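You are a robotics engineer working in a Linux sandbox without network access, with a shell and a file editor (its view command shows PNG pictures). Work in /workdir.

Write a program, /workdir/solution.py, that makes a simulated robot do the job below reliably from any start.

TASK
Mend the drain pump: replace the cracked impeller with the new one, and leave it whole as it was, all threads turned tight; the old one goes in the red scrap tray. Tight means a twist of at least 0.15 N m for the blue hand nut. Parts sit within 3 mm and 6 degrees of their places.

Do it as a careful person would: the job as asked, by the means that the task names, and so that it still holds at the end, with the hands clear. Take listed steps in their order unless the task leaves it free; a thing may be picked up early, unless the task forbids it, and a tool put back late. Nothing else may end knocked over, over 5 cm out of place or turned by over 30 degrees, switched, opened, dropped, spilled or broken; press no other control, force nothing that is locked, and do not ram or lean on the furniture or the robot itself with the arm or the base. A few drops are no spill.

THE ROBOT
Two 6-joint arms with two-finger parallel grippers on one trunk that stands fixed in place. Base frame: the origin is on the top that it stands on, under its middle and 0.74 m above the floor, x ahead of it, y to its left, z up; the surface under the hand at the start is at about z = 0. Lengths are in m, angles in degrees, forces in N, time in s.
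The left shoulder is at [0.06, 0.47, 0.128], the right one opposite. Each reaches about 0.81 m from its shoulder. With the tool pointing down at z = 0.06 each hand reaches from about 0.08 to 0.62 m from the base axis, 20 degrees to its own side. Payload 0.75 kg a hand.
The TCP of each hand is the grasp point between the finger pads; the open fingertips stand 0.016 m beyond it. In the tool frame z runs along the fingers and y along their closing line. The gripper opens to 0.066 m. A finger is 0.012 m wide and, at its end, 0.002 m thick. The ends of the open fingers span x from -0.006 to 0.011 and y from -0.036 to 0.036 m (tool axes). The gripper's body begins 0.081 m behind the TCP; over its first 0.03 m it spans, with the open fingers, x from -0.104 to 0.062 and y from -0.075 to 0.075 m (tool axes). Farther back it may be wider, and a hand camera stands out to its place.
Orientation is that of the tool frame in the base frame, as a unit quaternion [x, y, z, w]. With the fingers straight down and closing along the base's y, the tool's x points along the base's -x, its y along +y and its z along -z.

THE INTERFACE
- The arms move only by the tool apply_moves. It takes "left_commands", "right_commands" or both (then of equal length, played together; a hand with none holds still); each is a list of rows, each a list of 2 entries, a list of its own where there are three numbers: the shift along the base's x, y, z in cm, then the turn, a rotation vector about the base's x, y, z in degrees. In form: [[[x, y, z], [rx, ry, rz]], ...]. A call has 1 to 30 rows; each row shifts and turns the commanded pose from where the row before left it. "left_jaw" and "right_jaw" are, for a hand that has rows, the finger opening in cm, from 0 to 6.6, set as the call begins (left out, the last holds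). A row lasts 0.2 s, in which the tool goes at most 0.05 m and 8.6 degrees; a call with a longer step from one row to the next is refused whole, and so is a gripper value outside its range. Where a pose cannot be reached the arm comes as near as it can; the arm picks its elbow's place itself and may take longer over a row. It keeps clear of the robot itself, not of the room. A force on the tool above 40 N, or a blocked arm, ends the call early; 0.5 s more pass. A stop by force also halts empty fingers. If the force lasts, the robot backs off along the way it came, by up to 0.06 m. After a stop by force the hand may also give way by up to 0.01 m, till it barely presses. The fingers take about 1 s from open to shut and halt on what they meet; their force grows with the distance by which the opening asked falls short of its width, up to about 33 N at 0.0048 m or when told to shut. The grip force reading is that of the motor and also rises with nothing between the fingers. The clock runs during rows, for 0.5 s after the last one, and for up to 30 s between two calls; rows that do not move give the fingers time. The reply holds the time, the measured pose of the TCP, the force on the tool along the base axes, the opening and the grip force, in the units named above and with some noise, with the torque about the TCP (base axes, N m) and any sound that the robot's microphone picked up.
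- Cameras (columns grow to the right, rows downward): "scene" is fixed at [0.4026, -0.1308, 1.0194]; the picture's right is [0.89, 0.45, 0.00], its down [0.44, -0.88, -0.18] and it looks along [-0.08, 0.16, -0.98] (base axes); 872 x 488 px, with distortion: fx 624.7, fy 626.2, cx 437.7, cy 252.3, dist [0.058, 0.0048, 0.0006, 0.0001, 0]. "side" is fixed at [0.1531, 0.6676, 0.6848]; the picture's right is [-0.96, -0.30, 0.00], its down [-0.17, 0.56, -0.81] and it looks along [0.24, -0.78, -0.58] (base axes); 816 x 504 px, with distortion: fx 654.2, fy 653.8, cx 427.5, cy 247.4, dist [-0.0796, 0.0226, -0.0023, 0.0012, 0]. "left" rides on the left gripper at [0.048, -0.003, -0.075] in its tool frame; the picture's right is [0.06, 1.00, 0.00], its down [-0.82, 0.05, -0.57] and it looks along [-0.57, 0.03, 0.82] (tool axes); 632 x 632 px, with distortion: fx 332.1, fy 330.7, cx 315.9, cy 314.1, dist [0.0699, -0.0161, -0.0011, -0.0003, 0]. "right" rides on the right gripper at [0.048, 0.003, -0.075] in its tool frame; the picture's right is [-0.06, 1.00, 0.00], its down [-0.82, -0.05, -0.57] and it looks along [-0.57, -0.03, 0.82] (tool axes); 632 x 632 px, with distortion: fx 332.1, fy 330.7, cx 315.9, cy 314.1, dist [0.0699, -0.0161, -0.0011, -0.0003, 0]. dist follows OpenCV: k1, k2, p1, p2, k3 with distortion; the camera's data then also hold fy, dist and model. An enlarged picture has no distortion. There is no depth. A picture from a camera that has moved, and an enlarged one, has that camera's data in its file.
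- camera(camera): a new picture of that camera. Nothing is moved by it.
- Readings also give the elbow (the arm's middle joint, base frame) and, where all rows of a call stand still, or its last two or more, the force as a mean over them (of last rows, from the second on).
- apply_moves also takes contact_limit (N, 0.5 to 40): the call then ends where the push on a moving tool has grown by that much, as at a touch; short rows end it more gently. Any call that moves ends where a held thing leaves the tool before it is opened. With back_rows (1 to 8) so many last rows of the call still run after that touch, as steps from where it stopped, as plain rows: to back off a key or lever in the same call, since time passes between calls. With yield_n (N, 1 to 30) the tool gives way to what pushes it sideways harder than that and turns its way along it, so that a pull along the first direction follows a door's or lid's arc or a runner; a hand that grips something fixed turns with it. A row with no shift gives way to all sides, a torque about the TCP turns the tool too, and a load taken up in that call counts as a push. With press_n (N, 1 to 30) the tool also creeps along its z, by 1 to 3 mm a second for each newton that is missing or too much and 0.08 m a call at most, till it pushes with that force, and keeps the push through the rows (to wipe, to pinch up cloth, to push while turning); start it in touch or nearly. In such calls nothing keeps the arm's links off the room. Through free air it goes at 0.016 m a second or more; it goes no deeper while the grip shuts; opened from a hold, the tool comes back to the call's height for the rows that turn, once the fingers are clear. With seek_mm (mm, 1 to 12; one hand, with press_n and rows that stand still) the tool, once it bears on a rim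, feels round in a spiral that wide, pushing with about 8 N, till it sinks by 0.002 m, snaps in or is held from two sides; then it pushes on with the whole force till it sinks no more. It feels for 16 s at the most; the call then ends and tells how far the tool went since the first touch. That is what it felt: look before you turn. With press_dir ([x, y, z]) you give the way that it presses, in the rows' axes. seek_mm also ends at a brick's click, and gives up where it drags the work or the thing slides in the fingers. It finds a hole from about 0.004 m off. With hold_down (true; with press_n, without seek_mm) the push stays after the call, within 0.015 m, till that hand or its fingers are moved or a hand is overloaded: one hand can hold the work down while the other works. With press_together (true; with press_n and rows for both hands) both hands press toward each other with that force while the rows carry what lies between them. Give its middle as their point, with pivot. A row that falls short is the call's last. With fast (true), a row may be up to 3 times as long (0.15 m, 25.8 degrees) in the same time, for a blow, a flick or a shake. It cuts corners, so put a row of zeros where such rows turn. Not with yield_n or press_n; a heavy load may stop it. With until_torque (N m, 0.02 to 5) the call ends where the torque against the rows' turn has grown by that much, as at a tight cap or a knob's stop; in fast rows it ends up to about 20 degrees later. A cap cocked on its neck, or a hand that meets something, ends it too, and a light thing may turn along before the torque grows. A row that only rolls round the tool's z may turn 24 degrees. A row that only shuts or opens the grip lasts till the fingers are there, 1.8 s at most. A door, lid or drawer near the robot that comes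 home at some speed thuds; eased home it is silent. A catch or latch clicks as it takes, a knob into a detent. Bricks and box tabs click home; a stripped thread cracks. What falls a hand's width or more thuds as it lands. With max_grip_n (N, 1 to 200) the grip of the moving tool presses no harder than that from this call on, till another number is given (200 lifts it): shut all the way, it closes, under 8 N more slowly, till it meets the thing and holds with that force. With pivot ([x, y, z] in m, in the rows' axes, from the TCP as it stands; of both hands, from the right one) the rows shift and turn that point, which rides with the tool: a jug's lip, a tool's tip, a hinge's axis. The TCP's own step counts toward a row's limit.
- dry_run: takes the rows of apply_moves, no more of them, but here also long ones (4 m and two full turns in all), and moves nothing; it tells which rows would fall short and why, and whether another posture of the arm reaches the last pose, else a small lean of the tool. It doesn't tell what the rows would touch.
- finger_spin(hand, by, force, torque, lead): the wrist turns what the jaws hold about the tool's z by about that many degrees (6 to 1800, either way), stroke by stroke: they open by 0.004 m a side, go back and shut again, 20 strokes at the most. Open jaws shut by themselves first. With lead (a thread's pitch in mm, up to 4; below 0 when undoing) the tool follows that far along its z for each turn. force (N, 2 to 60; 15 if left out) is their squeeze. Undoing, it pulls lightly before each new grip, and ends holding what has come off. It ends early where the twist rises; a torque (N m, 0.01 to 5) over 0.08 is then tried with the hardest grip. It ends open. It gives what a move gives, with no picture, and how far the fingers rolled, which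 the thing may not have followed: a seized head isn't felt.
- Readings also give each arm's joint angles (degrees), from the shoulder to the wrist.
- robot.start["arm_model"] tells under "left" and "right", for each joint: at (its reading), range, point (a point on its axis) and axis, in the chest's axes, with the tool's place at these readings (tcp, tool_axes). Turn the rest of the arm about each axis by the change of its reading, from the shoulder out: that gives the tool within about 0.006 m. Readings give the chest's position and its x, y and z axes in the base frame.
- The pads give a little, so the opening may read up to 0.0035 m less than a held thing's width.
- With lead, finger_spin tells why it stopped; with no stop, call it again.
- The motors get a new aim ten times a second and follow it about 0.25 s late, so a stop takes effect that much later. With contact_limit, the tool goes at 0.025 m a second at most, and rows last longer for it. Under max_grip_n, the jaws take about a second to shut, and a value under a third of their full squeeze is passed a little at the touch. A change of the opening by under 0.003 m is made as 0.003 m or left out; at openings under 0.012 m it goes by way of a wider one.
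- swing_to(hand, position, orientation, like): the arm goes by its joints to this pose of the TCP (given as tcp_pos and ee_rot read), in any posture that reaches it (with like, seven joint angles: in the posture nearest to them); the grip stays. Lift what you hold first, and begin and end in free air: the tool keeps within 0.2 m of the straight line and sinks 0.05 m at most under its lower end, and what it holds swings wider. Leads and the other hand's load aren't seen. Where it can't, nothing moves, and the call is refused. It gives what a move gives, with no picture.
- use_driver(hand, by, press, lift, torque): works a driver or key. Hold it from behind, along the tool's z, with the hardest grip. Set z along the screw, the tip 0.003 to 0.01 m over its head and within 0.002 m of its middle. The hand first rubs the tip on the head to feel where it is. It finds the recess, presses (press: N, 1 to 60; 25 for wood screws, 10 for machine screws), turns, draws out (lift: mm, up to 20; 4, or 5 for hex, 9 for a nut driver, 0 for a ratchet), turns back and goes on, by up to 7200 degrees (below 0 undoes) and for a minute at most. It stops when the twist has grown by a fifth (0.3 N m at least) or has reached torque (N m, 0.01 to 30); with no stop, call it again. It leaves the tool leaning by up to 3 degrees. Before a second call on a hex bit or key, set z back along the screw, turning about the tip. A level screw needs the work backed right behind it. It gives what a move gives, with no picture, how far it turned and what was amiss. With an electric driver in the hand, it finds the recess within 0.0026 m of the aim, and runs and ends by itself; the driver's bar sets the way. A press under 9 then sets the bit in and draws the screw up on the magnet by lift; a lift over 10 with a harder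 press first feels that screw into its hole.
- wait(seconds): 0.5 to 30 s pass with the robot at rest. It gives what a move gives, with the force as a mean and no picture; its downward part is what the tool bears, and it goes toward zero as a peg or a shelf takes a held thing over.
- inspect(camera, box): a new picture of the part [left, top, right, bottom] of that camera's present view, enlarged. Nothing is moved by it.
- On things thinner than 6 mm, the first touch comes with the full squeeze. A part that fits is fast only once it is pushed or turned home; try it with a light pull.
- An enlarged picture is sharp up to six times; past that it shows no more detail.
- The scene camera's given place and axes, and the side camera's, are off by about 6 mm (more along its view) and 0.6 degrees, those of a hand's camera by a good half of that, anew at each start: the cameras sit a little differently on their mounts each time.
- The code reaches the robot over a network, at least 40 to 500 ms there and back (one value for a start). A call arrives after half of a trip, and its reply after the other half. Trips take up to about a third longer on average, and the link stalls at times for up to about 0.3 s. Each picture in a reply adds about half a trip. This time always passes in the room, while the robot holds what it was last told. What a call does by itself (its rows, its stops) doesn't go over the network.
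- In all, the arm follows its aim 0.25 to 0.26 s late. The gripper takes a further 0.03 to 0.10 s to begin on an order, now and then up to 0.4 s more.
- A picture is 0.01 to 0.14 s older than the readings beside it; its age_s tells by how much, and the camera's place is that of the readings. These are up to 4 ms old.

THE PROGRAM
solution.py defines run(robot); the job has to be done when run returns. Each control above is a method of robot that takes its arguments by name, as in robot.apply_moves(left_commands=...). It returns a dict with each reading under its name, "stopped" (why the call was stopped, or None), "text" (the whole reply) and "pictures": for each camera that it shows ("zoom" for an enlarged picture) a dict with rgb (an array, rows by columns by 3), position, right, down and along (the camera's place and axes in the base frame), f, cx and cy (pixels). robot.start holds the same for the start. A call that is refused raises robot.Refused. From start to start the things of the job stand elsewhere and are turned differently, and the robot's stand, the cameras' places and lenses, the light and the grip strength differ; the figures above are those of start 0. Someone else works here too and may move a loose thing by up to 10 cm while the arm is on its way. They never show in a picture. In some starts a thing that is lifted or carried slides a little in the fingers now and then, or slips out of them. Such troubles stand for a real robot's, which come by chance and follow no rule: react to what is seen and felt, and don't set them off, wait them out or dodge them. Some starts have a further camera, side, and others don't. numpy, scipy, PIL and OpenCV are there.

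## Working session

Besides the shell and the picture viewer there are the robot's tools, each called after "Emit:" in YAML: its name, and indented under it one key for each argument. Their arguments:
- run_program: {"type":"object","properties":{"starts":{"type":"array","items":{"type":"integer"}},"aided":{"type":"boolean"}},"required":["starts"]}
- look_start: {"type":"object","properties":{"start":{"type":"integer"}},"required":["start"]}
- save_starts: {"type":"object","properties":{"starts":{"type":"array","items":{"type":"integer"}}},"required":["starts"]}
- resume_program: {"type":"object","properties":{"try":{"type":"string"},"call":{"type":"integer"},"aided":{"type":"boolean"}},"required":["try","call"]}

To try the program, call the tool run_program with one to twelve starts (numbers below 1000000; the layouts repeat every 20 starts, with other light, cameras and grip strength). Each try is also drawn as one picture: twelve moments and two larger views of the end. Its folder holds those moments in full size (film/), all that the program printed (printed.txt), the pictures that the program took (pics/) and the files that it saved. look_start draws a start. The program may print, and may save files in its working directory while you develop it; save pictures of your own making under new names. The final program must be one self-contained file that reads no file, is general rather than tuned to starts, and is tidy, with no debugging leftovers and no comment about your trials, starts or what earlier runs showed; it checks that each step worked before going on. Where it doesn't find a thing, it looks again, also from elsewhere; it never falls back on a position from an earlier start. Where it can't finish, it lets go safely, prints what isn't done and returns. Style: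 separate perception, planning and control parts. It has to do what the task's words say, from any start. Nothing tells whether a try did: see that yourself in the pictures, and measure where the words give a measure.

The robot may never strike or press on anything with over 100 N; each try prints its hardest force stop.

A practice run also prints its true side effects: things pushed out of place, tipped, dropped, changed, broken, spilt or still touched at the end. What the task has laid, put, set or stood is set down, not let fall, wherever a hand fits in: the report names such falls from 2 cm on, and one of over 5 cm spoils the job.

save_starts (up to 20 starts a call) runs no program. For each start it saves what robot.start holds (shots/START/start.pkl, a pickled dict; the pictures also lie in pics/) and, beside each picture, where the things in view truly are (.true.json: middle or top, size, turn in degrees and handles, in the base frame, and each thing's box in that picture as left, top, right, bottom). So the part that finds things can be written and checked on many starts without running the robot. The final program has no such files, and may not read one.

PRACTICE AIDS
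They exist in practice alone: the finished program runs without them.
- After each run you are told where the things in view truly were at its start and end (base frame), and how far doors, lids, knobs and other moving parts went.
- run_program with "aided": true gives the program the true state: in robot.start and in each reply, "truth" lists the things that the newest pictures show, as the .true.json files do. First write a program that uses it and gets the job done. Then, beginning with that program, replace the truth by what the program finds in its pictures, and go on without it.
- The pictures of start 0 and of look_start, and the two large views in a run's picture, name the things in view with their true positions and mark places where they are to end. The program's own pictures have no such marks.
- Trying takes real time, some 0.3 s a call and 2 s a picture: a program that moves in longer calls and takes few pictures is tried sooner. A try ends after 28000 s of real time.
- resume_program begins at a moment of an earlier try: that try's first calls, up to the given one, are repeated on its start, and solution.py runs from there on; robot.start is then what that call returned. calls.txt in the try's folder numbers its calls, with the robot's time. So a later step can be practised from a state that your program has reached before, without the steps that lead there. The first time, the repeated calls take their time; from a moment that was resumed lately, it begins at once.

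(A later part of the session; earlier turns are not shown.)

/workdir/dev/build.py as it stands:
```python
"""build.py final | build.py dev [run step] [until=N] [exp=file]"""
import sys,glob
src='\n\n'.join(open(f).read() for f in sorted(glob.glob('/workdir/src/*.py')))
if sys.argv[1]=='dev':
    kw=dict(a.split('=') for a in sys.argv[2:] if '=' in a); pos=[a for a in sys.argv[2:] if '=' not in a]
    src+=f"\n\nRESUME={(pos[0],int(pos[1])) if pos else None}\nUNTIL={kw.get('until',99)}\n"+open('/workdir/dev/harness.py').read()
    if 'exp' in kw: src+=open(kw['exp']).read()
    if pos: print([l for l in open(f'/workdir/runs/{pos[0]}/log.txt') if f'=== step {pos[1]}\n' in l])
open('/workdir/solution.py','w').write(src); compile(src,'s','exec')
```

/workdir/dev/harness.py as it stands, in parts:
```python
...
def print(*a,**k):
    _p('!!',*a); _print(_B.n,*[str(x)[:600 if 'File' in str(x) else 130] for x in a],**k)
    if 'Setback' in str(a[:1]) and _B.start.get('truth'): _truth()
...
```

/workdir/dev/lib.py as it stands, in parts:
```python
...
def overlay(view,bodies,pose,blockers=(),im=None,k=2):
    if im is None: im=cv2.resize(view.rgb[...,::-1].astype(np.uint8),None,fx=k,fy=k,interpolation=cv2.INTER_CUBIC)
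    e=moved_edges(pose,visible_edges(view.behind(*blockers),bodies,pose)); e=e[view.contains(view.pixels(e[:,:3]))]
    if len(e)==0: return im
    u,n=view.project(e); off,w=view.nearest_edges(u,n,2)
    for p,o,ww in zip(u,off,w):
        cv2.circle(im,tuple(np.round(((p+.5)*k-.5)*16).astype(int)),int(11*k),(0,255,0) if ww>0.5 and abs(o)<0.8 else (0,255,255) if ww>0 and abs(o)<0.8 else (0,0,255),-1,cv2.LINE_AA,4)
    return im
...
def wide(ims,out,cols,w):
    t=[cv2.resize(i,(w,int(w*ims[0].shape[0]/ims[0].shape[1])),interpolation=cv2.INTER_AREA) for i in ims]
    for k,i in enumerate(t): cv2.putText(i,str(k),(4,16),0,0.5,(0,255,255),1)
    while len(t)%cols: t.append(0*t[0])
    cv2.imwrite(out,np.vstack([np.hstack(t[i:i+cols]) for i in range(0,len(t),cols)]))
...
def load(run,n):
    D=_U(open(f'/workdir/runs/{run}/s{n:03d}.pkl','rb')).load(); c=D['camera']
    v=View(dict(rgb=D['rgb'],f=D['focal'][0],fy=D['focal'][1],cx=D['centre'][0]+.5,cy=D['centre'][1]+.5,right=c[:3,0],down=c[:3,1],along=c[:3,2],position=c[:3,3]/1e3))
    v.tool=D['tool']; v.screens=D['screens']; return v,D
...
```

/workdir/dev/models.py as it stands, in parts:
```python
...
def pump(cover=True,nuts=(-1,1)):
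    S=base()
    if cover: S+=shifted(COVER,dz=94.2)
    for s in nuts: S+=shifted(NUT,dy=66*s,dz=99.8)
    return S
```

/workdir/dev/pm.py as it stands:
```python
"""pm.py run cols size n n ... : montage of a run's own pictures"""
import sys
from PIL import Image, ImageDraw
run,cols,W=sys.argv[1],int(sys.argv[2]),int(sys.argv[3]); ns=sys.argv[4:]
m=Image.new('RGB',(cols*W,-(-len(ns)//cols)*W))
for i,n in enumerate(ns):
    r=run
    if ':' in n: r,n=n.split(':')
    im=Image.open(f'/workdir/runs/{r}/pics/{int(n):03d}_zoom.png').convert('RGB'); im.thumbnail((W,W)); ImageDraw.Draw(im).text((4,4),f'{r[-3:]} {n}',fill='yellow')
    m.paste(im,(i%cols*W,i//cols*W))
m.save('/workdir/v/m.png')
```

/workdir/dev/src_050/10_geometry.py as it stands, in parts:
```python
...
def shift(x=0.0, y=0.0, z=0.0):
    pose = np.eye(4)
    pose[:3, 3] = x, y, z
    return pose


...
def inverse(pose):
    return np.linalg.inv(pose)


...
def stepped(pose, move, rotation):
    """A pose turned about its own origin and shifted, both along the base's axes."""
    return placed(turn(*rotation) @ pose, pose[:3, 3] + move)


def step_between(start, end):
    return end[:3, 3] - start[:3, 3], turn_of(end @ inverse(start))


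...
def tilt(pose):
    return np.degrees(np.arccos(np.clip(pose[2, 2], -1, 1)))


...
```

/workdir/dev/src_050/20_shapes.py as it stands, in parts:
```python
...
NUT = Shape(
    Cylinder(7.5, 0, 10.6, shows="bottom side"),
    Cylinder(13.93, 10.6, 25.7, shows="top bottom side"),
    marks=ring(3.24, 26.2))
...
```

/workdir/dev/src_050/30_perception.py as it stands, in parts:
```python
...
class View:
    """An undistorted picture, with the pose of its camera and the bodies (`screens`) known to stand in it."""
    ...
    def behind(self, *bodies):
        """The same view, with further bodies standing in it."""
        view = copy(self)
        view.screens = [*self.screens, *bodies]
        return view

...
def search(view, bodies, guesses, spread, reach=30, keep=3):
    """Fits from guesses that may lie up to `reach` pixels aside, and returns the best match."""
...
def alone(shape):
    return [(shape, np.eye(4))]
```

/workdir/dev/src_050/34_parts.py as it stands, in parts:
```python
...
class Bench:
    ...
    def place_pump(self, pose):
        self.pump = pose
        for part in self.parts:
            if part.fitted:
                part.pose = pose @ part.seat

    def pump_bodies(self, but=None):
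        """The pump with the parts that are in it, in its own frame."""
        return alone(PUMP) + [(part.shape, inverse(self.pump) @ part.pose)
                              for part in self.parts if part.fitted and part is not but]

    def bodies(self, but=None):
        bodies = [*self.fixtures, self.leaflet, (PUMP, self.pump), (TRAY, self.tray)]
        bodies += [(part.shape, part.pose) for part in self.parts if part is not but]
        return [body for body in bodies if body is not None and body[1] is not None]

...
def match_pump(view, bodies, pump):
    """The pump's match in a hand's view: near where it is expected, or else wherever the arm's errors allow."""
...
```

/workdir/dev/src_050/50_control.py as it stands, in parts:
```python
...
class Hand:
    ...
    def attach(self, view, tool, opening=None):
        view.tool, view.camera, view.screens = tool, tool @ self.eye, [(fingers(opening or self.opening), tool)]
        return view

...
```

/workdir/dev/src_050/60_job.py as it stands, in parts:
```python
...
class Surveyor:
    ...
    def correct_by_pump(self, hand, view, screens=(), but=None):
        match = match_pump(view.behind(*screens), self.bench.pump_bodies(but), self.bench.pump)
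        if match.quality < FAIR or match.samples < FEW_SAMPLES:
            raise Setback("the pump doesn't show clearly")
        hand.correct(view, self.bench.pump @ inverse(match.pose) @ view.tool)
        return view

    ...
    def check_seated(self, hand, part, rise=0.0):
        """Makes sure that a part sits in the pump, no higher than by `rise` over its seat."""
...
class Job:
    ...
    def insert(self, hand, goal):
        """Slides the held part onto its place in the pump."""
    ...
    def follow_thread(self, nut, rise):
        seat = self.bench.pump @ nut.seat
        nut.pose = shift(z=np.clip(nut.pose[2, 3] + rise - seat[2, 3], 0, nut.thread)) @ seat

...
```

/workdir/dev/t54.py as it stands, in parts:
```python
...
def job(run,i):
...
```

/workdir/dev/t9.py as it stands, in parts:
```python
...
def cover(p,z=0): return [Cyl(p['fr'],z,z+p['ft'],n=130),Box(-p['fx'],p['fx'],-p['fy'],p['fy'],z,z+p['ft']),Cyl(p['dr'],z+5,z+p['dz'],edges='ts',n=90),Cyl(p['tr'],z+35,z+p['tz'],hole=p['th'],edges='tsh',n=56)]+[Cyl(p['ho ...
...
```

Emit:
run_program:
  starts: [150,151,153,155,158,159,160,161,163,164,168,174]

```text
start 150: the program ran to its end; ended at 993 s after 719 calls; force stops 0; side effects: none; picture: runs/051_start150/film.png
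truly, at the start (base frame, m): new impeller middle [0.391, 0.104, 0.014], turned 138.0 degrees; fluff sieve middle [0.28, 0.1, 0.103], turned -90.0 degrees; pump cover middle [0.28, 0.1, 0.121], turned -90.0 degrees; blue hand nut middle [0.28, 0.166, 0.113], turned -90.0 degrees; blue hand nut middle [0.28, 0.034, 0.113], turned -90.0 degrees; red scrap tray top [0.28, -0.24, 0.003], turned -90.0 degrees; red scrap tray middle [0.28, -0.24, 0.018], turned -90.0 degrees; leaflet middle [0.605, -0.023, 0.133], turned -97.0 degrees
truly, at the end (base frame, m): new impeller middle [0.28, 0.099, 0.092], turned -33.0 degrees; fluff sieve middle [0.28, 0.1, 0.103], turned -90.0 degrees; pump cover middle [0.281, 0.099, 0.121], turned -90.0 degrees; blue hand nut middle [0.28, 0.166, 0.113], turned -128.0 degrees; blue hand nut middle [0.28, 0.034, 0.113], turned 18.0 degrees; cracked impeller middle [0.28, -0.243, 0.018], turned -150.0 degrees; red scrap tray top [0.28, -0.24, 0.003], turned -90.0 degrees; red scrap tray middle [0.28, -0.24, 0.018], turned -90.0 degrees
The pump is mended.

start 151: the program ran to its end; ended at 903 s after 680 calls; force stops 0; side effects: none; picture: runs/051_start151/film.png
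truly, at the start (base frame, m): new impeller middle [0.155, 0.133, 0.014], turned 165.0 degrees; fluff sieve middle [0.28, 0.1, 0.103], turned -90.0 degrees; pump cover middle [0.28, 0.1, 0.121], turned -90.0 degrees; blue hand nut middle [0.28, 0.166, 0.113], turned -90.0 degrees; blue hand nut middle [0.28, 0.034, 0.113], turned -90.0 degrees; red scrap tray top [0.28, -0.24, 0.003], turned -90.0 degrees; red scrap tray middle [0.28, -0.24, 0.018], turned -90.0 degrees; leaflet middle [0.62, -0.031, 0.133], turned -79.0 degrees
truly, at the end (base frame, m): new impeller middle [0.28, 0.099, 0.092], turned 149.0 degrees; fluff sieve middle [0.281, 0.1, 0.103], turned -90.0 degrees; pump cover middle [0.28, 0.099, 0.121], turned -90.0 degrees; blue hand nut middle [0.28, 0.166, 0.113], turned -159.0 degrees; blue hand nut middle [0.28, 0.034, 0.113], turned 19.0 degrees; cracked impeller middle [0.285, -0.24, 0.018], turned -151.0 degrees; red scrap tray top [0.28, -0.24, 0.003], turned -90.0 degrees; red scrap tray middle [0.28, -0.24, 0.018], turned -90.0 degrees
Setback: the hand nut isn't where it was.
The pump is mended.

start 153: the program ran to its end; ended at 924 s after 682 calls; force stops 0; side effects: none; picture: runs/051_start153/film.png
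truly, at the start (base frame, m): new impeller middle [0.322, -0.026, 0.014], turned -43.0 degrees; fluff sieve middle [0.28, 0.1, 0.103], turned -90.0 degrees; pump cover middle [0.28, 0.1, 0.121], turned -90.0 degrees; blue hand nut middle [0.28, 0.166, 0.113], turned -90.0 degrees; blue hand nut middle [0.28, 0.034, 0.113], turned -90.0 degrees; red scrap tray top [0.28, -0.24, 0.003], turned -90.0 degrees; red scrap tray middle [0.28, -0.24, 0.018], turned -90.0 degrees; leaflet middle [0.565, -0.02, 0.133], turned -85.0 degrees
truly, at the end (base frame, m): new impeller middle [0.281, 0.1, 0.092], turned -29.0 degrees; fluff sieve middle [0.281, 0.1, 0.103], turned -92.0 degrees; pump cover middle [0.28, 0.099, 0.121], turned -91.0 degrees; blue hand nut middle [0.28, 0.166, 0.113], turned -111.0 degrees; blue hand nut middle [0.28, 0.034, 0.113], turned 3.0 degrees; cracked impeller middle [0.279, -0.244, 0.018], turned -150.0 degrees; red scrap tray top [0.28, -0.24, 0.003], turned -90.0 degrees; red scrap tray middle [0.28, -0.24, 0.018], turned -90.0 degrees
Setback: the sieve isn't where it was.
The pump is mended.

start 155: the program ran to its end; ended at 882 s after 698 calls; force stops 0; side effects: none; picture: runs/051_start155/film.png
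truly, at the start (base frame, m): new impeller middle [0.322, -0.166, 0.014], turned -58.0 degrees; fluff sieve middle [0.33, 0.05, 0.103], turned -90.0 degrees; pump cover middle [0.33, 0.05, 0.121], turned -90.0 degrees; blue hand nut middle [0.33, 0.116, 0.113], turned -90.0 degrees; blue hand nut middle [0.33, -0.016, 0.113], turned -90.0 degrees; red scrap tray top [0.33, -0.29, 0.003], turned -90.0 degrees; red scrap tray middle [0.33, -0.29, 0.018], turned -90.0 degrees; leaflet middle [0.617, 0.112, 0.133], turned -110.0 degrees
truly, at the end (base frame, m): new impeller middle [0.33, 0.051, 0.092], turned -30.0 degrees; fluff sieve middle [0.33, 0.05, 0.103], turned -90.0 degrees; pump cover middle [0.331, 0.049, 0.121], turned -90.0 degrees; blue hand nut middle [0.33, 0.116, 0.113], turned -113.0 degrees; blue hand nut middle [0.33, -0.016, 0.113], turned -178.0 degrees; cracked impeller middle [0.332, -0.293, 0.018], turned -149.0 degrees; red scrap tray top [0.33, -0.29, 0.003], turned -90.0 degrees; red scrap tray middle [0.33, -0.29, 0.018], turned -90.0 degrees
The pump is mended.

start 158: the program ran to its end; ended at 1063 s after 657 calls; force stops 0; side effects: none; picture: runs/051_start158/film.png
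truly, at the start (base frame, m): new impeller middle [0.431, 0.03, 0.014], turned -37.0 degrees; fluff sieve middle [0.33, 0.1, 0.103], turned -90.0 degrees; pump cover middle [0.33, 0.1, 0.121], turned -90.0 degrees; blue hand nut middle [0.33, 0.166, 0.113], turned -90.0 degrees; blue hand nut middle [0.33, 0.034, 0.113], turned -90.0 degrees; red scrap tray top [0.33, -0.111, 0.003], turned -6.0 degrees; red scrap tray middle [0.33, -0.111, 0.018], turned -6.0 degrees; leaflet middle [0.674, 0.188, 0.133], turned -76.0 degrees
truly, at the end (base frame, m): new impeller middle [0.33, 0.1, 0.092], turned 30.0 degrees; fluff sieve middle [0.33, 0.099, 0.103], turned -90.0 degrees; pump cover middle [0.33, 0.1, 0.121], turned -90.0 degrees; blue hand nut middle [0.33, 0.166, 0.113], turned -128.0 degrees; blue hand nut middle [0.33, 0.034, 0.113], turned 30.0 degrees; cracked impeller middle [0.333, -0.111, 0.018], turned -157.0 degrees; red scrap tray top [0.33, -0.111, 0.003], turned -6.0 degrees
Setback: the left hand was held up (stopped in row 5 (left hand): the held thing left the tool; the commanded pose is now the measured one).
Setback: the hand nut isn't where it was.
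The pump is mended.

start 159: the program ran to its end; ended at 3881 s after 2185 calls; force stops 0; side effects: none; picture: runs/051_start159/film.png
truly, at the start (base frame, m): new impeller middle [0.303, 0.23, 0.014], turned -94.0 degrees; fluff sieve middle [0.28, 0.1, 0.103], turned -90.0 degrees; pump cover middle [0.28, 0.1, 0.121], turned -90.0 degrees; blue hand nut middle [0.28, 0.166, 0.113], turned -90.0 degrees; blue hand nut middle [0.28, 0.034, 0.113], turned -90.0 degrees; red scrap tray top [0.28, -0.24, 0.003], turned -90.0 degrees; leaflet middle [0.513, 0.214, 0.133], turned -78.0 degrees; red scrap tray middle [0.28, -0.24, 0.018], turned -90.0 degrees
truly, at the end (base frame, m): new impeller middle [0.281, 0.1, 0.092], turned -149.0 degrees; fluff sieve middle [0.28, 0.1, 0.103], turned -91.0 degrees; pump cover middle [0.28, 0.1, 0.121], turned -89.0 degrees; blue hand nut middle [0.28, 0.166, 0.113], turned 128.0 degrees; blue hand nut middle [0.28, 0.034, 0.113], turned -80.0 degrees; cracked impeller middle [0.287, -0.237, 0.018], turned -149.0 degrees; red scrap tray top [0.28, -0.24, 0.003], turned -90.0 degrees; red scrap tray middle [0.28, -0.24, 0.018], turned -90.0 degrees; leaflet middle [0.513, 0.214, 0.133], turned -78.0 degrees
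Setback: the hand nut doesn't sit on its place.
Setback: the hand nut doesn't sit on its place.
Setback: the hand nut doesn't sit on its place.
Setback: the hand nut doesn't sit on its place.
Setback: the hand nut doesn't sit on its place.
Setback: the hand nut doesn't sit on its place.
Setback: the hand nut doesn't sit on its place.
Setback: the hand nut doesn't sit on its place.
Not done: screw the hand nut on; take the hands away.

start 160: the program ran to its end; ended at 924 s after 709 calls; force stops 0; side effects: none; picture: runs/051_start160/film.png
truly, at the start (base frame, m): new impeller middle [0.47, -0.011, 0.014], turned -56.0 degrees; fluff sieve middle [0.33, 0.05, 0.103], turned -90.0 degrees; pump cover middle [0.33, 0.05, 0.121], turned -90.0 degrees; blue hand nut middle [0.33, 0.116, 0.113], turned -90.0 degrees; blue hand nut middle [0.33, -0.016, 0.113], turned -90.0 degrees; red scrap tray top [0.441, -0.142, 0.003], turned -90.0 degrees; red scrap tray middle [0.441, -0.142, 0.018], turned -90.0 degrees
truly, at the end (base frame, m): new impeller middle [0.33, 0.05, 0.092], turned -89.0 degrees; fluff sieve middle [0.33, 0.051, 0.103], turned -90.0 degrees; pump cover middle [0.33, 0.05, 0.121], turned -90.0 degrees; blue hand nut middle [0.33, 0.116, 0.113], turned -117.0 degrees; blue hand nut middle [0.33, -0.016, 0.113], turned -142.0 degrees; cracked impeller middle [0.445, -0.141, 0.018], turned -154.0 degrees; red scrap tray top [0.441, -0.142, 0.003], turned -90.0 degrees
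The pump is mended.

start 161: the program ran to its end; ended at 890 s after 680 calls; force stops 0; side effects: none; picture: runs/051_start161/film.png
truly, at the start (base frame, m): new impeller middle [0.227, -0.075, 0.014], turned 140.0 degrees; fluff sieve middle [0.33, 0.05, 0.103], turned -90.0 degrees; pump cover middle [0.33, 0.05, 0.121], turned -90.0 degrees; blue hand nut middle [0.33, 0.116, 0.113], turned -90.0 degrees; blue hand nut middle [0.33, -0.016, 0.113], turned -90.0 degrees; red scrap tray top [0.417, -0.151, 0.003], turned 41.0 degrees; red scrap tray middle [0.417, -0.151, 0.018], turned 41.0 degrees; leaflet middle [0.657, -0.02, 0.133], turned -83.0 degrees
truly, at the end (base frame, m): new impeller middle [0.33, 0.05, 0.092], turned -151.0 degrees; fluff sieve middle [0.33, 0.05, 0.103], turned -90.0 degrees; pump cover middle [0.33, 0.051, 0.121], turned -90.0 degrees; blue hand nut middle [0.33, 0.116, 0.113], turned -127.0 degrees; blue hand nut middle [0.33, -0.016, 0.113], turned -127.0 degrees; cracked impeller middle [0.424, -0.146, 0.018], turned -140.0 degrees; red scrap tray top [0.417, -0.151, 0.003], turned 41.0 degrees; red scrap tray middle [0.417, -0.151, 0.018], turned 41.0 degrees
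The pump is mended.

start 163: the program ran to its end; ended at 1086 s after 677 calls; force stops 0; side effects: none; picture: runs/051_start163/film.png
truly, at the start (base frame, m): new impeller middle [0.179, 0.103, 0.014], turned 162.0 degrees; fluff sieve middle [0.28, 0.1, 0.103], turned -90.0 degrees; pump cover middle [0.28, 0.1, 0.121], turned -90.0 degrees; blue hand nut middle [0.28, 0.166, 0.113], turned -90.0 degrees; blue hand nut middle [0.28, 0.034, 0.113], turned -90.0 degrees; red scrap tray top [0.232, -0.122, 0.003], turned 74.0 degrees; red scrap tray middle [0.232, -0.122, 0.018], turned 74.0 degrees; leaflet middle [0.611, 0.158, 0.133], turned -102.0 degrees
truly, at the end (base frame, m): new impeller middle [0.28, 0.101, 0.092], turned 147.0 degrees; fluff sieve middle [0.281, 0.1, 0.103], turned -90.0 degrees; pump cover middle [0.281, 0.101, 0.121], turned -90.0 degrees; blue hand nut middle [0.28, 0.166, 0.113], turned -132.0 degrees; blue hand nut middle [0.28, 0.034, 0.113], turned -21.0 degrees; cracked impeller middle [0.23, -0.129, 0.018], turned -166.0 degrees; red scrap tray top [0.232, -0.122, 0.003], turned 74.0 degrees
The pump is mended.

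start 164: the program ran to its end; ended at 889 s after 675 calls; force stops 0; side effects: none; picture: runs/051_start164/film.png
truly, at the start (base frame, m): new impeller middle [0.406, -0.033, 0.014], turned -80.0 degrees; fluff sieve middle [0.33, 0.05, 0.103], turned -90.0 degrees; pump cover middle [0.33, 0.05, 0.121], turned -90.0 degrees; blue hand nut middle [0.33, 0.116, 0.113], turned -90.0 degrees; blue hand nut middle [0.33, -0.016, 0.113], turned -90.0 degrees; red scrap tray top [0.261, -0.156, 0.003], turned 116.0 degrees; red scrap tray middle [0.261, -0.156, 0.018], turned 116.0 degrees; leaflet middle [0.604, 0.085, 0.133], turned -87.0 degrees
truly, at the end (base frame, m): new impeller middle [0.33, 0.05, 0.092], turned -150.0 degrees; fluff sieve middle [0.33, 0.05, 0.103], turned -89.0 degrees; pump cover middle [0.33, 0.049, 0.121], turned -90.0 degrees; blue hand nut middle [0.33, 0.116, 0.113], turned 111.0 degrees; blue hand nut middle [0.33, -0.016, 0.113], turned -142.0 degrees; cracked impeller middle [0.263, -0.153, 0.018], turned -125.0 degrees; red scrap tray top [0.261, -0.156, 0.003], turned 116.0 degrees; red scrap tray middle [0.261, -0.156, 0.018], turned 116.0 degrees
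The pump is mended.

start 168: the program ran to its end; ended at 1100 s after 745 calls; force stops 0; side effects: none; picture: runs/051_start168/film.png
truly, at the start (base frame, m): new impeller middle [0.1, 0.106, 0.014], turned -21.0 degrees; fluff sieve middle [0.23, 0.1, 0.103], turned -90.0 degrees; pump cover middle [0.23, 0.1, 0.121], turned -90.0 degrees; blue hand nut middle [0.23, 0.166, 0.113], turned -90.0 degrees; blue hand nut middle [0.23, 0.034, 0.113], turned -90.0 degrees; red scrap tray top [0.23, -0.24, 0.003], turned -90.0 degrees; leaflet middle [0.48, 0.2, 0.133], turned -104.0 degrees; red scrap tray middle [0.23, -0.24, 0.018], turned -90.0 degrees
truly, at the end (base frame, m): new impeller middle [0.23, 0.099, 0.092], turned -30.0 degrees; fluff sieve middle [0.231, 0.1, 0.103], turned -90.0 degrees; pump cover middle [0.23, 0.099, 0.121], turned -90.0 degrees; blue hand nut middle [0.23, 0.166, 0.113], turned -176.0 degrees; blue hand nut middle [0.23, 0.034, 0.113], turned -24.0 degrees; cracked impeller middle [0.229, -0.245, 0.018], turned -151.0 degrees; red scrap tray top [0.23, -0.24, 0.003], turned -90.0 degrees; red scrap tray middle [0.23, -0.24, 0.018], turned -90.0 degrees; leaflet middle [0.48, 0.2, 0.133], turned -104.0 degrees
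Setback: the left hand was held up (stopped in row 4 (left hand): the held thing left the tool; the commanded pose is now the measured one).
The pump is mended.

start 174: the program ran to its end; ended at 859 s after 664 calls; force stops 0; side effects: none; picture: runs/051_start174/film.png
truly, at the start (base frame, m): new impeller middle [0.152, -0.047, 0.014], turned -173.0 degrees; fluff sieve middle [0.18, 0.1, 0.103], turned -90.0 degrees; pump cover middle [0.18, 0.1, 0.121], turned -90.0 degrees; blue hand nut middle [0.18, 0.166, 0.113], turned -90.0 degrees; blue hand nut middle [0.18, 0.034, 0.113], turned -90.0 degrees; red scrap tray top [0.18, -0.24, 0.003], turned -90.0 degrees; leaflet middle [0.512, 0.081, 0.133], turned -78.0 degrees; red scrap tray middle [0.18, -0.24, 0.018], turned -90.0 degrees
truly, at the end (base frame, m): new impeller middle [0.181, 0.1, 0.092], turned 151.0 degrees; fluff sieve middle [0.181, 0.1, 0.103], turned -90.0 degrees; pump cover middle [0.181, 0.1, 0.121], turned -90.0 degrees; blue hand nut middle [0.18, 0.166, 0.113], turned 161.0 degrees; blue hand nut middle [0.18, 0.034, 0.113], turned -2.0 degrees; cracked impeller middle [0.19, -0.238, 0.018], turned -149.0 degrees; red scrap tray top [0.18, -0.24, 0.003], turned -90.0 degrees; red scrap tray middle [0.18, -0.24, 0.018], turned -90.0 degrees
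The pump is mended.
```

```bash
cd /workdir; R=runs/051_start159; awk '/inspect/{k++; if($1-p>30)printf "%d-%d(%d)#%d ",p,$1,$1-p,k; p=$1} END{print "pics",k}' $R/calls.txt; python3 - <<'E'
import glob,re
ns=sorted(int(re.search(r'(\d+)_zoom',f).group(1)) for f in glob.glob('/workdir/runs/051_start159/pics/*_zoom.png'))
print([(a,b) for a,b in zip(ns,ns[1:]) if b-a>30])
print([n for n in ns if 600<n<1050])
E
```

```text
36-101(65)#18 127-192(65)#26 571-642(71)#100 696-774(78)#112 790-857(67)#116 882-965(83)#123 981-1051(70)#127 1097-1165(68)#136 1182-1253(71)#140 1302-1378(76)#150 1394-1461(67)#154 1488-1560(72)#161 1576-1644(68)#165 1683-1769(86)#174 1786-1858(72)#178 1899-1977(78)#188 1994-2065(71)#192 2105-2179(74)#202 pics 202
[(43, 123), (152, 225), (621, 695), (751, 832), (849, 917), (943, 1028), (1045, 1116), (1163, 1233), (1250, 1322), (1372, 1449), (1466, 1534), (1561, 1634), (1651, 1719), (1759, 1846), (1863, 1936), (1977, 2056), (2073, 2145), (2186, 2260)]
[609, 613, 618, 621, 695, 702, 707, 713, 716, 723, 730, 733, 739, 744, 748, 751, 832, 841, 845, 849, 917, 920, 925, 932, 936, 940, 943, 1028, 1038, 1042, 1045]
```

```bash
cd /workdir; python3 dev/pm.py 051_start159 3 420 695 751 832 841 849 1028; cat runs/051_start159/pics/{695,832,1028}_zoom.json
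```

```text
{"position": [0.2542, 0.2015, 0.2193], "right": [0.838, 0.5432, 0.0527], "down": [0.4242, -0.7091, 0.5633], "along": [0.3433, -0.4496, -0.8246], "f": 427.7, "cx": 315.6, "cy": 365.1, "age_s": 0.035}{"position": [0.2591, -0.0093, 0.2331], "right": [-0.8832, 0.4673, -0.0416], "down": [0.3522, 0.7188, 0.5995], "along": [0.31, 0.5147, -0.7994], "f": 427.7, "cx": 315.6, "cy": 365.1, "age_s": 0.049}{"position": [0.2584, -0.0102, 0.2332], "right": [-0.8882, 0.4581, -0.0349], "down": [0.3466, 0.7181, 0.6036], "along": [0.3016, 0.524, -0.7965], "f": 427.7, "cx": 315.6, "cy": 365.1, "age_s": 0.035}
```

View /workdir/v/m.png

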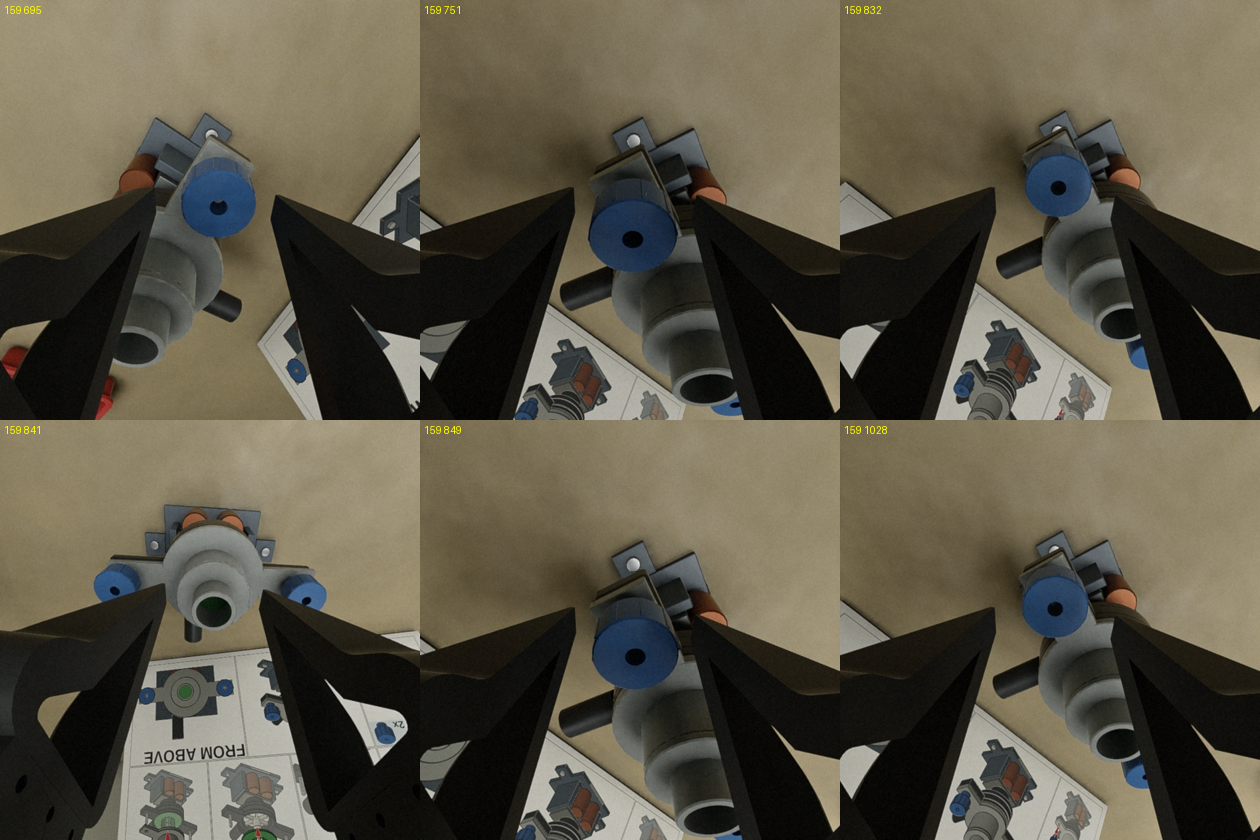

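```bash
cd /workdir; ls runs/051_start159/pics | grep png | head -12 | tr '\n' ' '; cat runs/051_start159/pics/000_right.json; echo; sed -n '690,697p;772,777p' runs/051_start159/calls.txt | cut -c1-80 | tr '\n' ';'; cat > dev/t65.py <<'E'
import sys,json; sys.path.insert(0,'/workdir/dev')
from t54 import *
def pic(n,run):
    d=json.load(open(f'/workdir/runs/{run}/pics/{n:03d}_zoom.json')); d['rgb']=cv2.imread(f'/workdir/runs/{run}/pics/{n:03d}_zoom.png')[...,::-1]
    return View(d)
if __name__=='__main__':
    run='051_start159'; j=job('030_start79',10); b=j.bench; nut=b.nuts[1]; h=j.hands[0]
    b.pump=shift(280,100); nut.fitted=True; b.place_pump(b.pump); ims=[]
    for n in (832,1028,1233,1449,1634,1846,2056,2260):
        v=pic(n,run); h.attach(v,v.camera@inverse(h.eye),43); nut.pose=b.pump@nut.seat
        m=match_pump(v.behind((NUT,nut.pose)),b.pump_bodies(nut),b.pump); h.attach(v,b.pump@inverse(m.pose)@v.tool,43)
        m=match_pump(v.behind((NUT,nut.pose)),b.pump_bodies(nut),b.pump); h.attach(v,b.pump@inverse(m.pose)@v.tool,43)
        w=v.behind(*b.bodies(but=nut)); B=alone(NUT)
        s=search(w,B,[nut.pose],(1,1,0.3,0.5,0.5,3),reach=4); k=search(w,B,[shift(z=r)@nut.pose for r in (0,3,6,-3)],(1,1,4,2,2,3),6,keep=4)
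        print(n,f'pump q{m.quality:.2f} n{m.samples} | seated q{s.quality:.2f} n{s.samples}',*np.round(step_between(nut.pose,s.pose),1),f'| stuck q{k.quality:.2f}',*np.round(step_between(nut.pose,k.pose),1))
        if len(ims)<3: ims+=[overlay(v.behind((NUT,nut.pose)),b.pump_bodies(nut),b.pump,im=overlay(w,B,s.pose))[250:950,380:1080],overlay(w,B,k.pose)[250:950,380:1080]]
    wide(ims,'/workdir/v/m.png',2,600)
E
python3 dev/t65.py
```

```text
000_left.png 000_right.png 000_scene.png 000_side.png 001_zoom.png 002_zoom.png 005_zoom.png 009_zoom.png 012_zoom.png 013_zoom.png 017_zoom.png 021_zoom.png {"position": [0.2371, -0.0499, 0.3725], "right": [0.0589, 0.9982, -0.0119], "down": [0.8198, -0.0414, 0.5712], "along": [0.5697, -0.0434, -0.8208], "f": 332.1, "cx": 315.9, "cy": 314.1, "fy": 330.7, "dist": [0.0699, -0.0161, -0.0011, -0.0003, 0], "model": "radial", "age_s": 0.038}
690 961.6 s apply_moves;691 962.7 s apply_moves;692 963.7 s apply_moves;693 963.9 s inspect;694 978.1 s apply_moves;695 979.0 s apply_moves;696 979.3 s inspect;697 991.1 s apply_moves;772 1147.5 s apply_moves;773 1148.7 s apply_moves;774 1148.9 s inspect;775 1153.8 s apply_moves;776 1154.8 s apply_moves;777 1156.0 s apply_moves;832 pump q0.85 n427 | seated q0.89 n120 [-0.8 -0.5 -0.2] [0.1 0.  0. ] | stuck q0.92 [-1.  -0.9  0.6] [-0.2  0.1  0. ]
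1028 pump q0.83 n443 | seated q0.88 n120 [-0.7 -0.4 -0.2] [0.1 0.1 0. ] | stuck q0.93 [-0.8 -0.7  0.4] [-0.1  0.2 -0. ]
1233 pump q0.85 n456 | seated q0.92 n120 [-0.6 -0.5 -0.2] [ 0.  -0.1  0. ] | stuck q0.93 [-0.6 -0.7  0.4] [-0.1 -0.4  0. ]
1449 pump q0.84 n445 | seated q0.88 n120 [-0.5 -0.5 -0.2] [ 0.  -0.   0.1] | stuck q0.89 [-0.7 -0.8  0.5] [-0.1  0.2  0. ]
1634 pump q0.85 n445 | seated q0.91 n120 [-0.6 -0.5 -0.2] [0. 0. 0.] | stuck q0.91 [-0.9 -0.8  0.6] [-0.2  0.4  0. ]
1846 pump q0.85 n444 | seated q0.93 n120 [-0.5 -0.5 -0.2] [0. 0. 0.] | stuck q0.94 [-0.6 -0.8  0.5] [-0.2 -0.  -0. ]
2056 pump q0.86 n483 | seated q0.90 n120 [-1.1 -0.3 -0.5] [ 0.  -0.1  0.1] | stuck q0.94 [-1.1 -0.8  0.6] [-0.1 -0.6  0. ]
2260 pump q0.84 n445 | seated q0.91 n120 [-0.7 -0.5 -0.2] [0.  0.  0.1] | stuck q0.92 [-0.8 -0.9  0.6] [-0.3  0.1  0. ]
```

View /workdir/v/m.png

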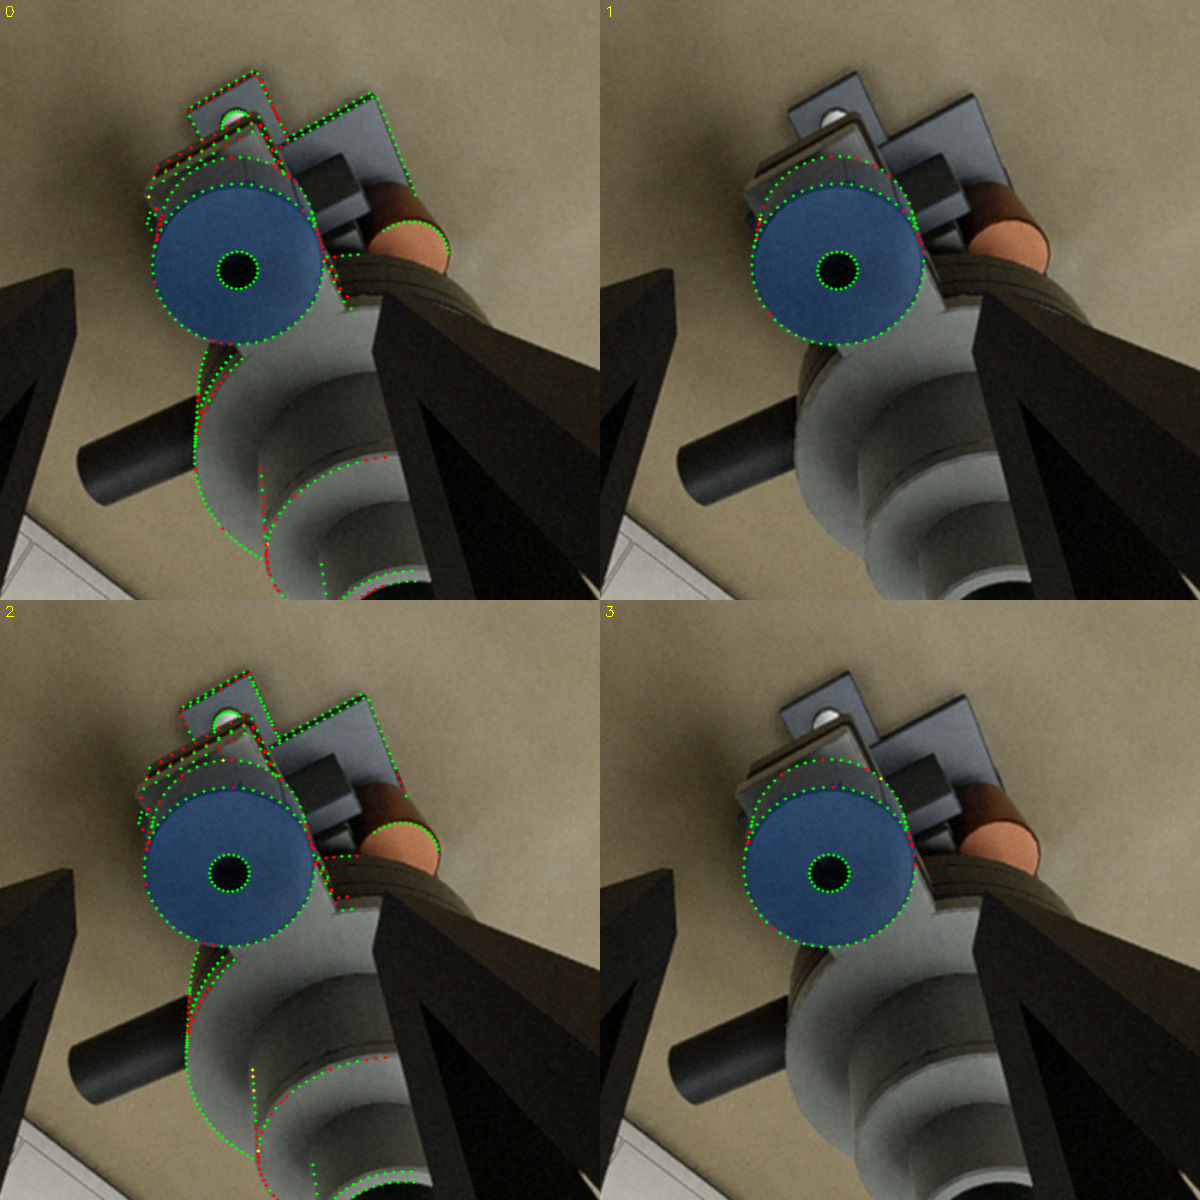

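```bash
cd /workdir; python3 dev/build.py dev; python3 - <<'E'
import glob,re
ns=sorted(int(re.search(r'(\d+)_zoom',f).group(1)) for f in glob.glob('/workdir/runs/051_start159/pics/*_zoom.png'))
print([n for n in ns if 480<n<700])
E
```

```text
[483, 491, 495, 503, 510, 514, 519, 522, 528, 531, 534, 541, 552, 556, 560, 568, 578, 582, 589, 595, 598, 609, 613, 618, 621, 695]
```

Emit:
run_program:
  starts: [159]
  aided: true

```text
start 159: the program ran to its end; ended at 1061 s after 725 calls; force stops 0; side effects: none; picture: runs/052_start159/film.png
truly, at the start (base frame, m): new impeller middle [0.303, 0.23, 0.014], turned -94.0 degrees; fluff sieve middle [0.28, 0.1, 0.103], turned -90.0 degrees; pump cover middle [0.28, 0.1, 0.121], turned -90.0 degrees; blue hand nut middle [0.28, 0.166, 0.113], turned -90.0 degrees; blue hand nut middle [0.28, 0.034, 0.113], turned -90.0 degrees; red scrap tray top [0.28, -0.24, 0.003], turned -90.0 degrees; leaflet middle [0.513, 0.214, 0.133], turned -78.0 degrees; red scrap tray middle [0.28, -0.24, 0.018], turned -90.0 degrees
truly, at the end (base frame, m): new impeller middle [0.28, 0.099, 0.092], turned -149.0 degrees; fluff sieve middle [0.28, 0.099, 0.103], turned -91.0 degrees; pump cover middle [0.28, 0.099, 0.121], turned -90.0 degrees; blue hand nut middle [0.28, 0.166, 0.113], turned -123.0 degrees; blue hand nut middle [0.28, 0.034, 0.113], turned 18.0 degrees; cracked impeller middle [0.288, -0.238, 0.018], turned -150.0 degrees; red scrap tray top [0.28, -0.24, 0.003], turned -90.0 degrees; red scrap tray middle [0.28, -0.24, 0.018], turned -90.0 degrees; leaflet middle [0.513, 0.214, 0.133], turned -78.0 degrees
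725 DONE
```

Emit:
save_starts:
  starts: [159]

```text
shots/159: start.pkl, pics/000_scene.true.json, pics/000_right.true.json, pics/000_left.true.json, pics/000_side.true.json
```

```bash
cd /workdir; python3 dev/pm.py 051_start159 6 200 531 534 541 552 556 560 568 578 582 598 609 613 618 621 695 702 707 733 739 744 748 751 845 943; grep -n "check_seated" -A6 runs/052_start159/log.txt | tail -42 | grep -v "^--" | grep "search\|check_seated" | cut -c1-140
```

```text
441: 487  642.5   > check_seated left w=42.6 cover
442- 488  642.5     search#84 PUMP 3 q=0.92 n=200 d [-0.2 -0.  -0.6] [-0.2  0.4  0.2] at [284.5  99.7  -0.6]
444- 488  642.5     search#85 COVER 1 q=0.66 n=403 d [-0.7 -0.   1.9] [ 0.  -0.7  0.5] at [284.   99.7  95.9]
445- 488  642.5     search#86 COVER 1 q=0.76 n=377 d [-0.8 -0.5  0.9] [ 0.1 -0.1  0.3] at [284.8  98.6  94. ]
482: 523  685.2     > check_seated left w=42.9 hand nut
483- 524  685.2       search#96 PUMP 4 q=0.83 n=279 d [0.6 0.4 0. ] [ 0.  -0.   0.3] at [285.3 100.1   0. ]
485- 524  685.2       search#97 NUT 1 q=0.90 n=119 d [0.  0.6 5.5] [-0.1  0.1 -0. ] at [283.9 166.3 105.5]
486- 524  685.2       search#98 NUT 1 q=0.91 n=120 d [-0.4  0.5  0.6] [-0.6  0.3 -0. ] at [283.6 165.5 106.6]
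531: 604  844.8   > check_seated left w=42.6 hand nut
532- 605  844.8     search#101 PUMP 4 q=0.84 n=438 d [0.5 0.3 0.3] [-0.  -0.1  0.1] at [285.2 100.    0.3]
534- 605  844.8     search#102 NUT 1 q=0.90 n=120 d [-0.2 -0.1  0.1] [-0. -0.  0.] at [283.7 165.6 100.1]
535- 605  844.8     search#103 NUT 1 q=0.91 n=119 d [-0.2 -0.1  0.2] [-0.2 -0.1  0. ] at [283.7 165.6 100.2]
577: 646  897.8     > check_seated left w=43.6 hand nut
578- 647  897.8       search#115 PUMP 5 q=0.88 n=457 d [-0.8  0.2  0.1] [-0.   0.3  0.4] at [283.9  99.9   0.1]
580- 647  897.8       search#116 NUT 1 q=0.91 n=120 d [0.  0.2 5.5] [-0.2  0.   0. ] at [285.6  33.9 105.5]
581- 647  897.8       search#117 NUT 1 q=0.92 n=120 d [-0.5  0.8 -0.1] [-0.3 -0.1  0. ] at [285.3  33.7 106.1]
625: 721 1053.2   > check_seated left w=42.6 hand nut
626- 722 1053.2     search#120 PUMP 5 q=0.87 n=478 d [-0.   0.3  0.1] [ 0.1 -0.1  0.3] at [284.7 100.    0.1]
628- 722 1053.2     search#121 NUT 1 q=0.89 n=120 d [ 0.1 -0.2  0.1] [0. 0. 0.] at [285.7  33.6 100.1]
629- 722 1053.2     search#122 NUT 1 q=0.92 n=120 d [-0.2 -0.5  0.7] [-0.3  0.4 -0. ] at [285.4  33.2 100.7]
```

View /workdir/v/m.png

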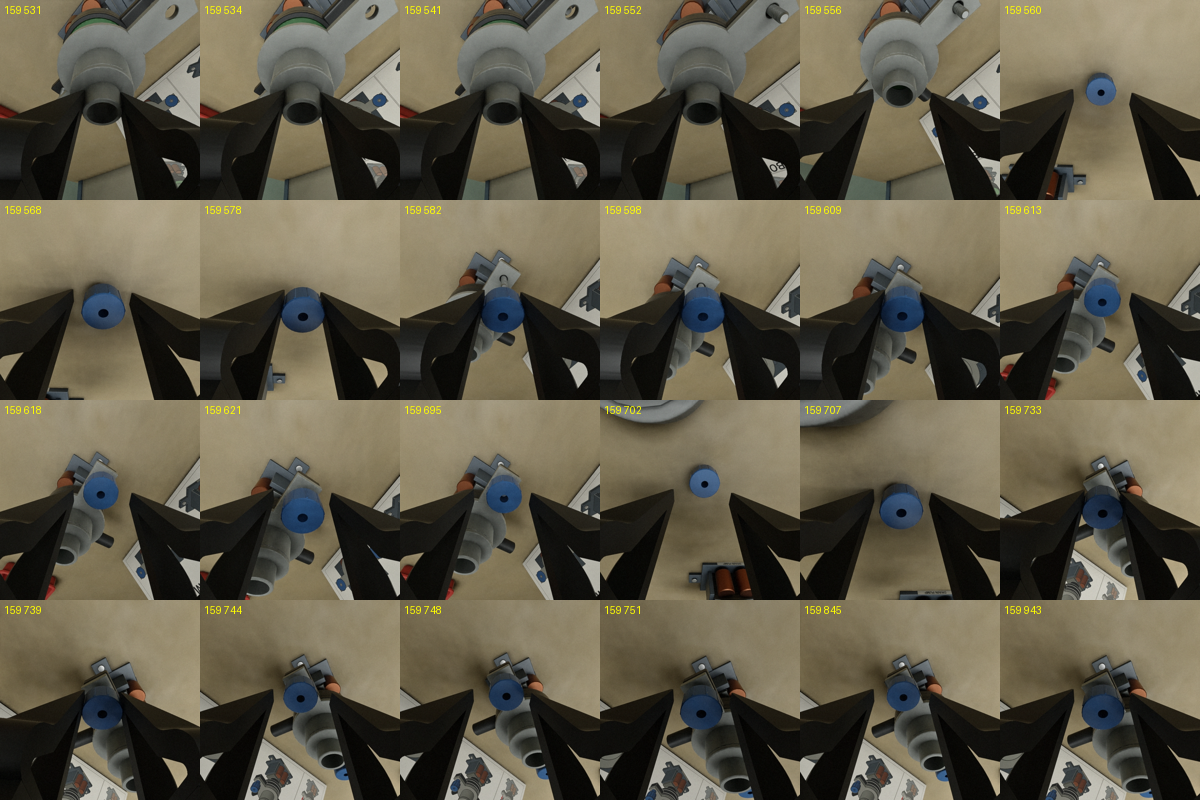

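```bash
cd /workdir; cat > dev/t66.py <<'E'
import sys; sys.path.insert(0,'/workdir/dev')
from t65 import *
run='051_start159'
def chain(seed):
    rng=np.random.default_rng(seed)
    j=lib._U(open('/workdir/runs/052_start159/job9.pkl','rb')).load()[0]; b=j.bench; h=j.hands[0]; out=[]
    class L:
        reply={'left_gripper_width':0.043}
        def look(s,*a): return pic(s.n,run)
    h.link=L()
    def check(n,part,rise=0):
        h.link.n=n
        try: j.eyes.check_seated(h,part,rise); r='ok'
        except Setback as s: r='FAIL'
        d=step_between(b.pump@part.seat,part.pose) if part.pose is not None else (np.zeros(3),)*2
        out.append(f'{n}:{r} {np.round(d[0],1)} t{tilt(part.pose):.1f}')
    def bearings(n):
        h.link.n=n; j.eyes.correct_by_pump(h,h.look())
    b.cover.pose=stepped(b.pump@b.cover.seat,rng.normal(0,0.7,3),rng.normal(0,0.7,3))
    check(556,b.cover)
    for nut,(a,c,d) in zip(b.nuts,((613,621,695),(744,751,832))):
        nut.pose=b.pump@shift(z=6)@nut.seat; nut.fitted=True; check(a,nut,7); j.follow_thread(nut,0); bearings(c); j.follow_thread(nut,-7); check(d,nut)
    j.follow_thread(nut,-7); check(1028,nut)
    return ' | '.join(out)
if __name__=='__main__':
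    with Pool(2) as P: print('\n'.join(P.map(chain,range(8))))
E
python3 dev/t66.py
```

```text
556:ok [-1.2  1.5  2.1] t0.2 | 613:ok [-3.   0.1  7.7] t0.2 | 695:ok [-1.6  0.6  1.9] t0.1 | 744:ok [-0.8  0.6  9. ] t0.8 | 832:ok [-0.5  0.9  3. ] t0.3 | 1028:FAIL [-2.1 -0.7  4.9] t0.1
556:ok [-0.6  1.6  2. ] t0.7 | 613:ok [-1.7  0.9  7.7] t0.1 | 695:ok [-1.6  0.7  1.9] t0.1 | 744:ok [-2.3 -0.5  9.9] t0.4 | 832:FAIL [-1.2 -1.   4.6] t0.1 | 1028:FAIL [-2.1 -0.6  4.6] t0.2
556:ok [-1.1  1.6  1.8] t0.6 | 613:ok [-3.   0.7  7.7] t0.2 | 695:ok [-1.5  0.4  2. ] t0.1 | 744:ok [-0.4  1.2  7.5] t0.3 | 832:ok [-1.  -0.3  2.4] t0.1 | 1028:FAIL [-1.4 -1.1  4.6] t0.1
556:ok [-1.2  1.5  2. ] t0.5 | 613:ok [-2.2 -0.8  7.8] t0.3 | 695:ok [-1.5  0.3  2.1] t0.3 | 744:ok [-0.7  0.4  8.9] t0.7 | 832:FAIL [-1.3 -1.   4.6] t0.1 | 1028:FAIL [-1.5 -1.   4.6] t0.1
556:ok [-1.   1.6  1.8] t0.4 | 613:ok [-0.7 -0.3  7.5] t0.3 | 695:ok [-1.   0.2  2.3] t0.1 | 744:ok [-3.  -0.5  9.9] t0.4 | 832:FAIL [-2.  -1.   4.6] t0.1 | 1028:FAIL [-1.6 -1.   4.9] t0.1
556:ok [-1.1  1.6  1.8] t0.4 | 613:ok [-0.7 -0.4  7.5] t0.2 | 695:ok [-0.9  0.1  2.4] t0.0 | 744:ok [-3.1 -0.6  9.8] t0.4 | 832:FAIL [-2.5 -0.9  4.6] t0.2 | 1028:FAIL [-2.  -1.   4.5] t0.1
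556:ok [-1.2  1.5  2. ] t0.4 | 613:ok [-2.2 -0.7  7.8] t0.2 | 695:ok [-1.9  0.8  1.8] t0.2 | 744:ok [-1.   1.2  7.9] t0.3 | 832:FAIL [-2.2 -0.8  4.6] t0.2 | 1028:FAIL [-0.7  0.5  3. ] t0.1
556:ok [-1.2  1.5  2.1] t0.1 | 613:ok [-3.   0.8  7.9] t0.3 | 695:ok [-1.7  0.5  1.8] t0.2 | 744:ok [-1.2 -0.2  9.8] t0.4 | 832:FAIL [-0.5  1.   3. ] t0.3 | 1028:FAIL [-2.  -0.7  4.9] t0.1
```

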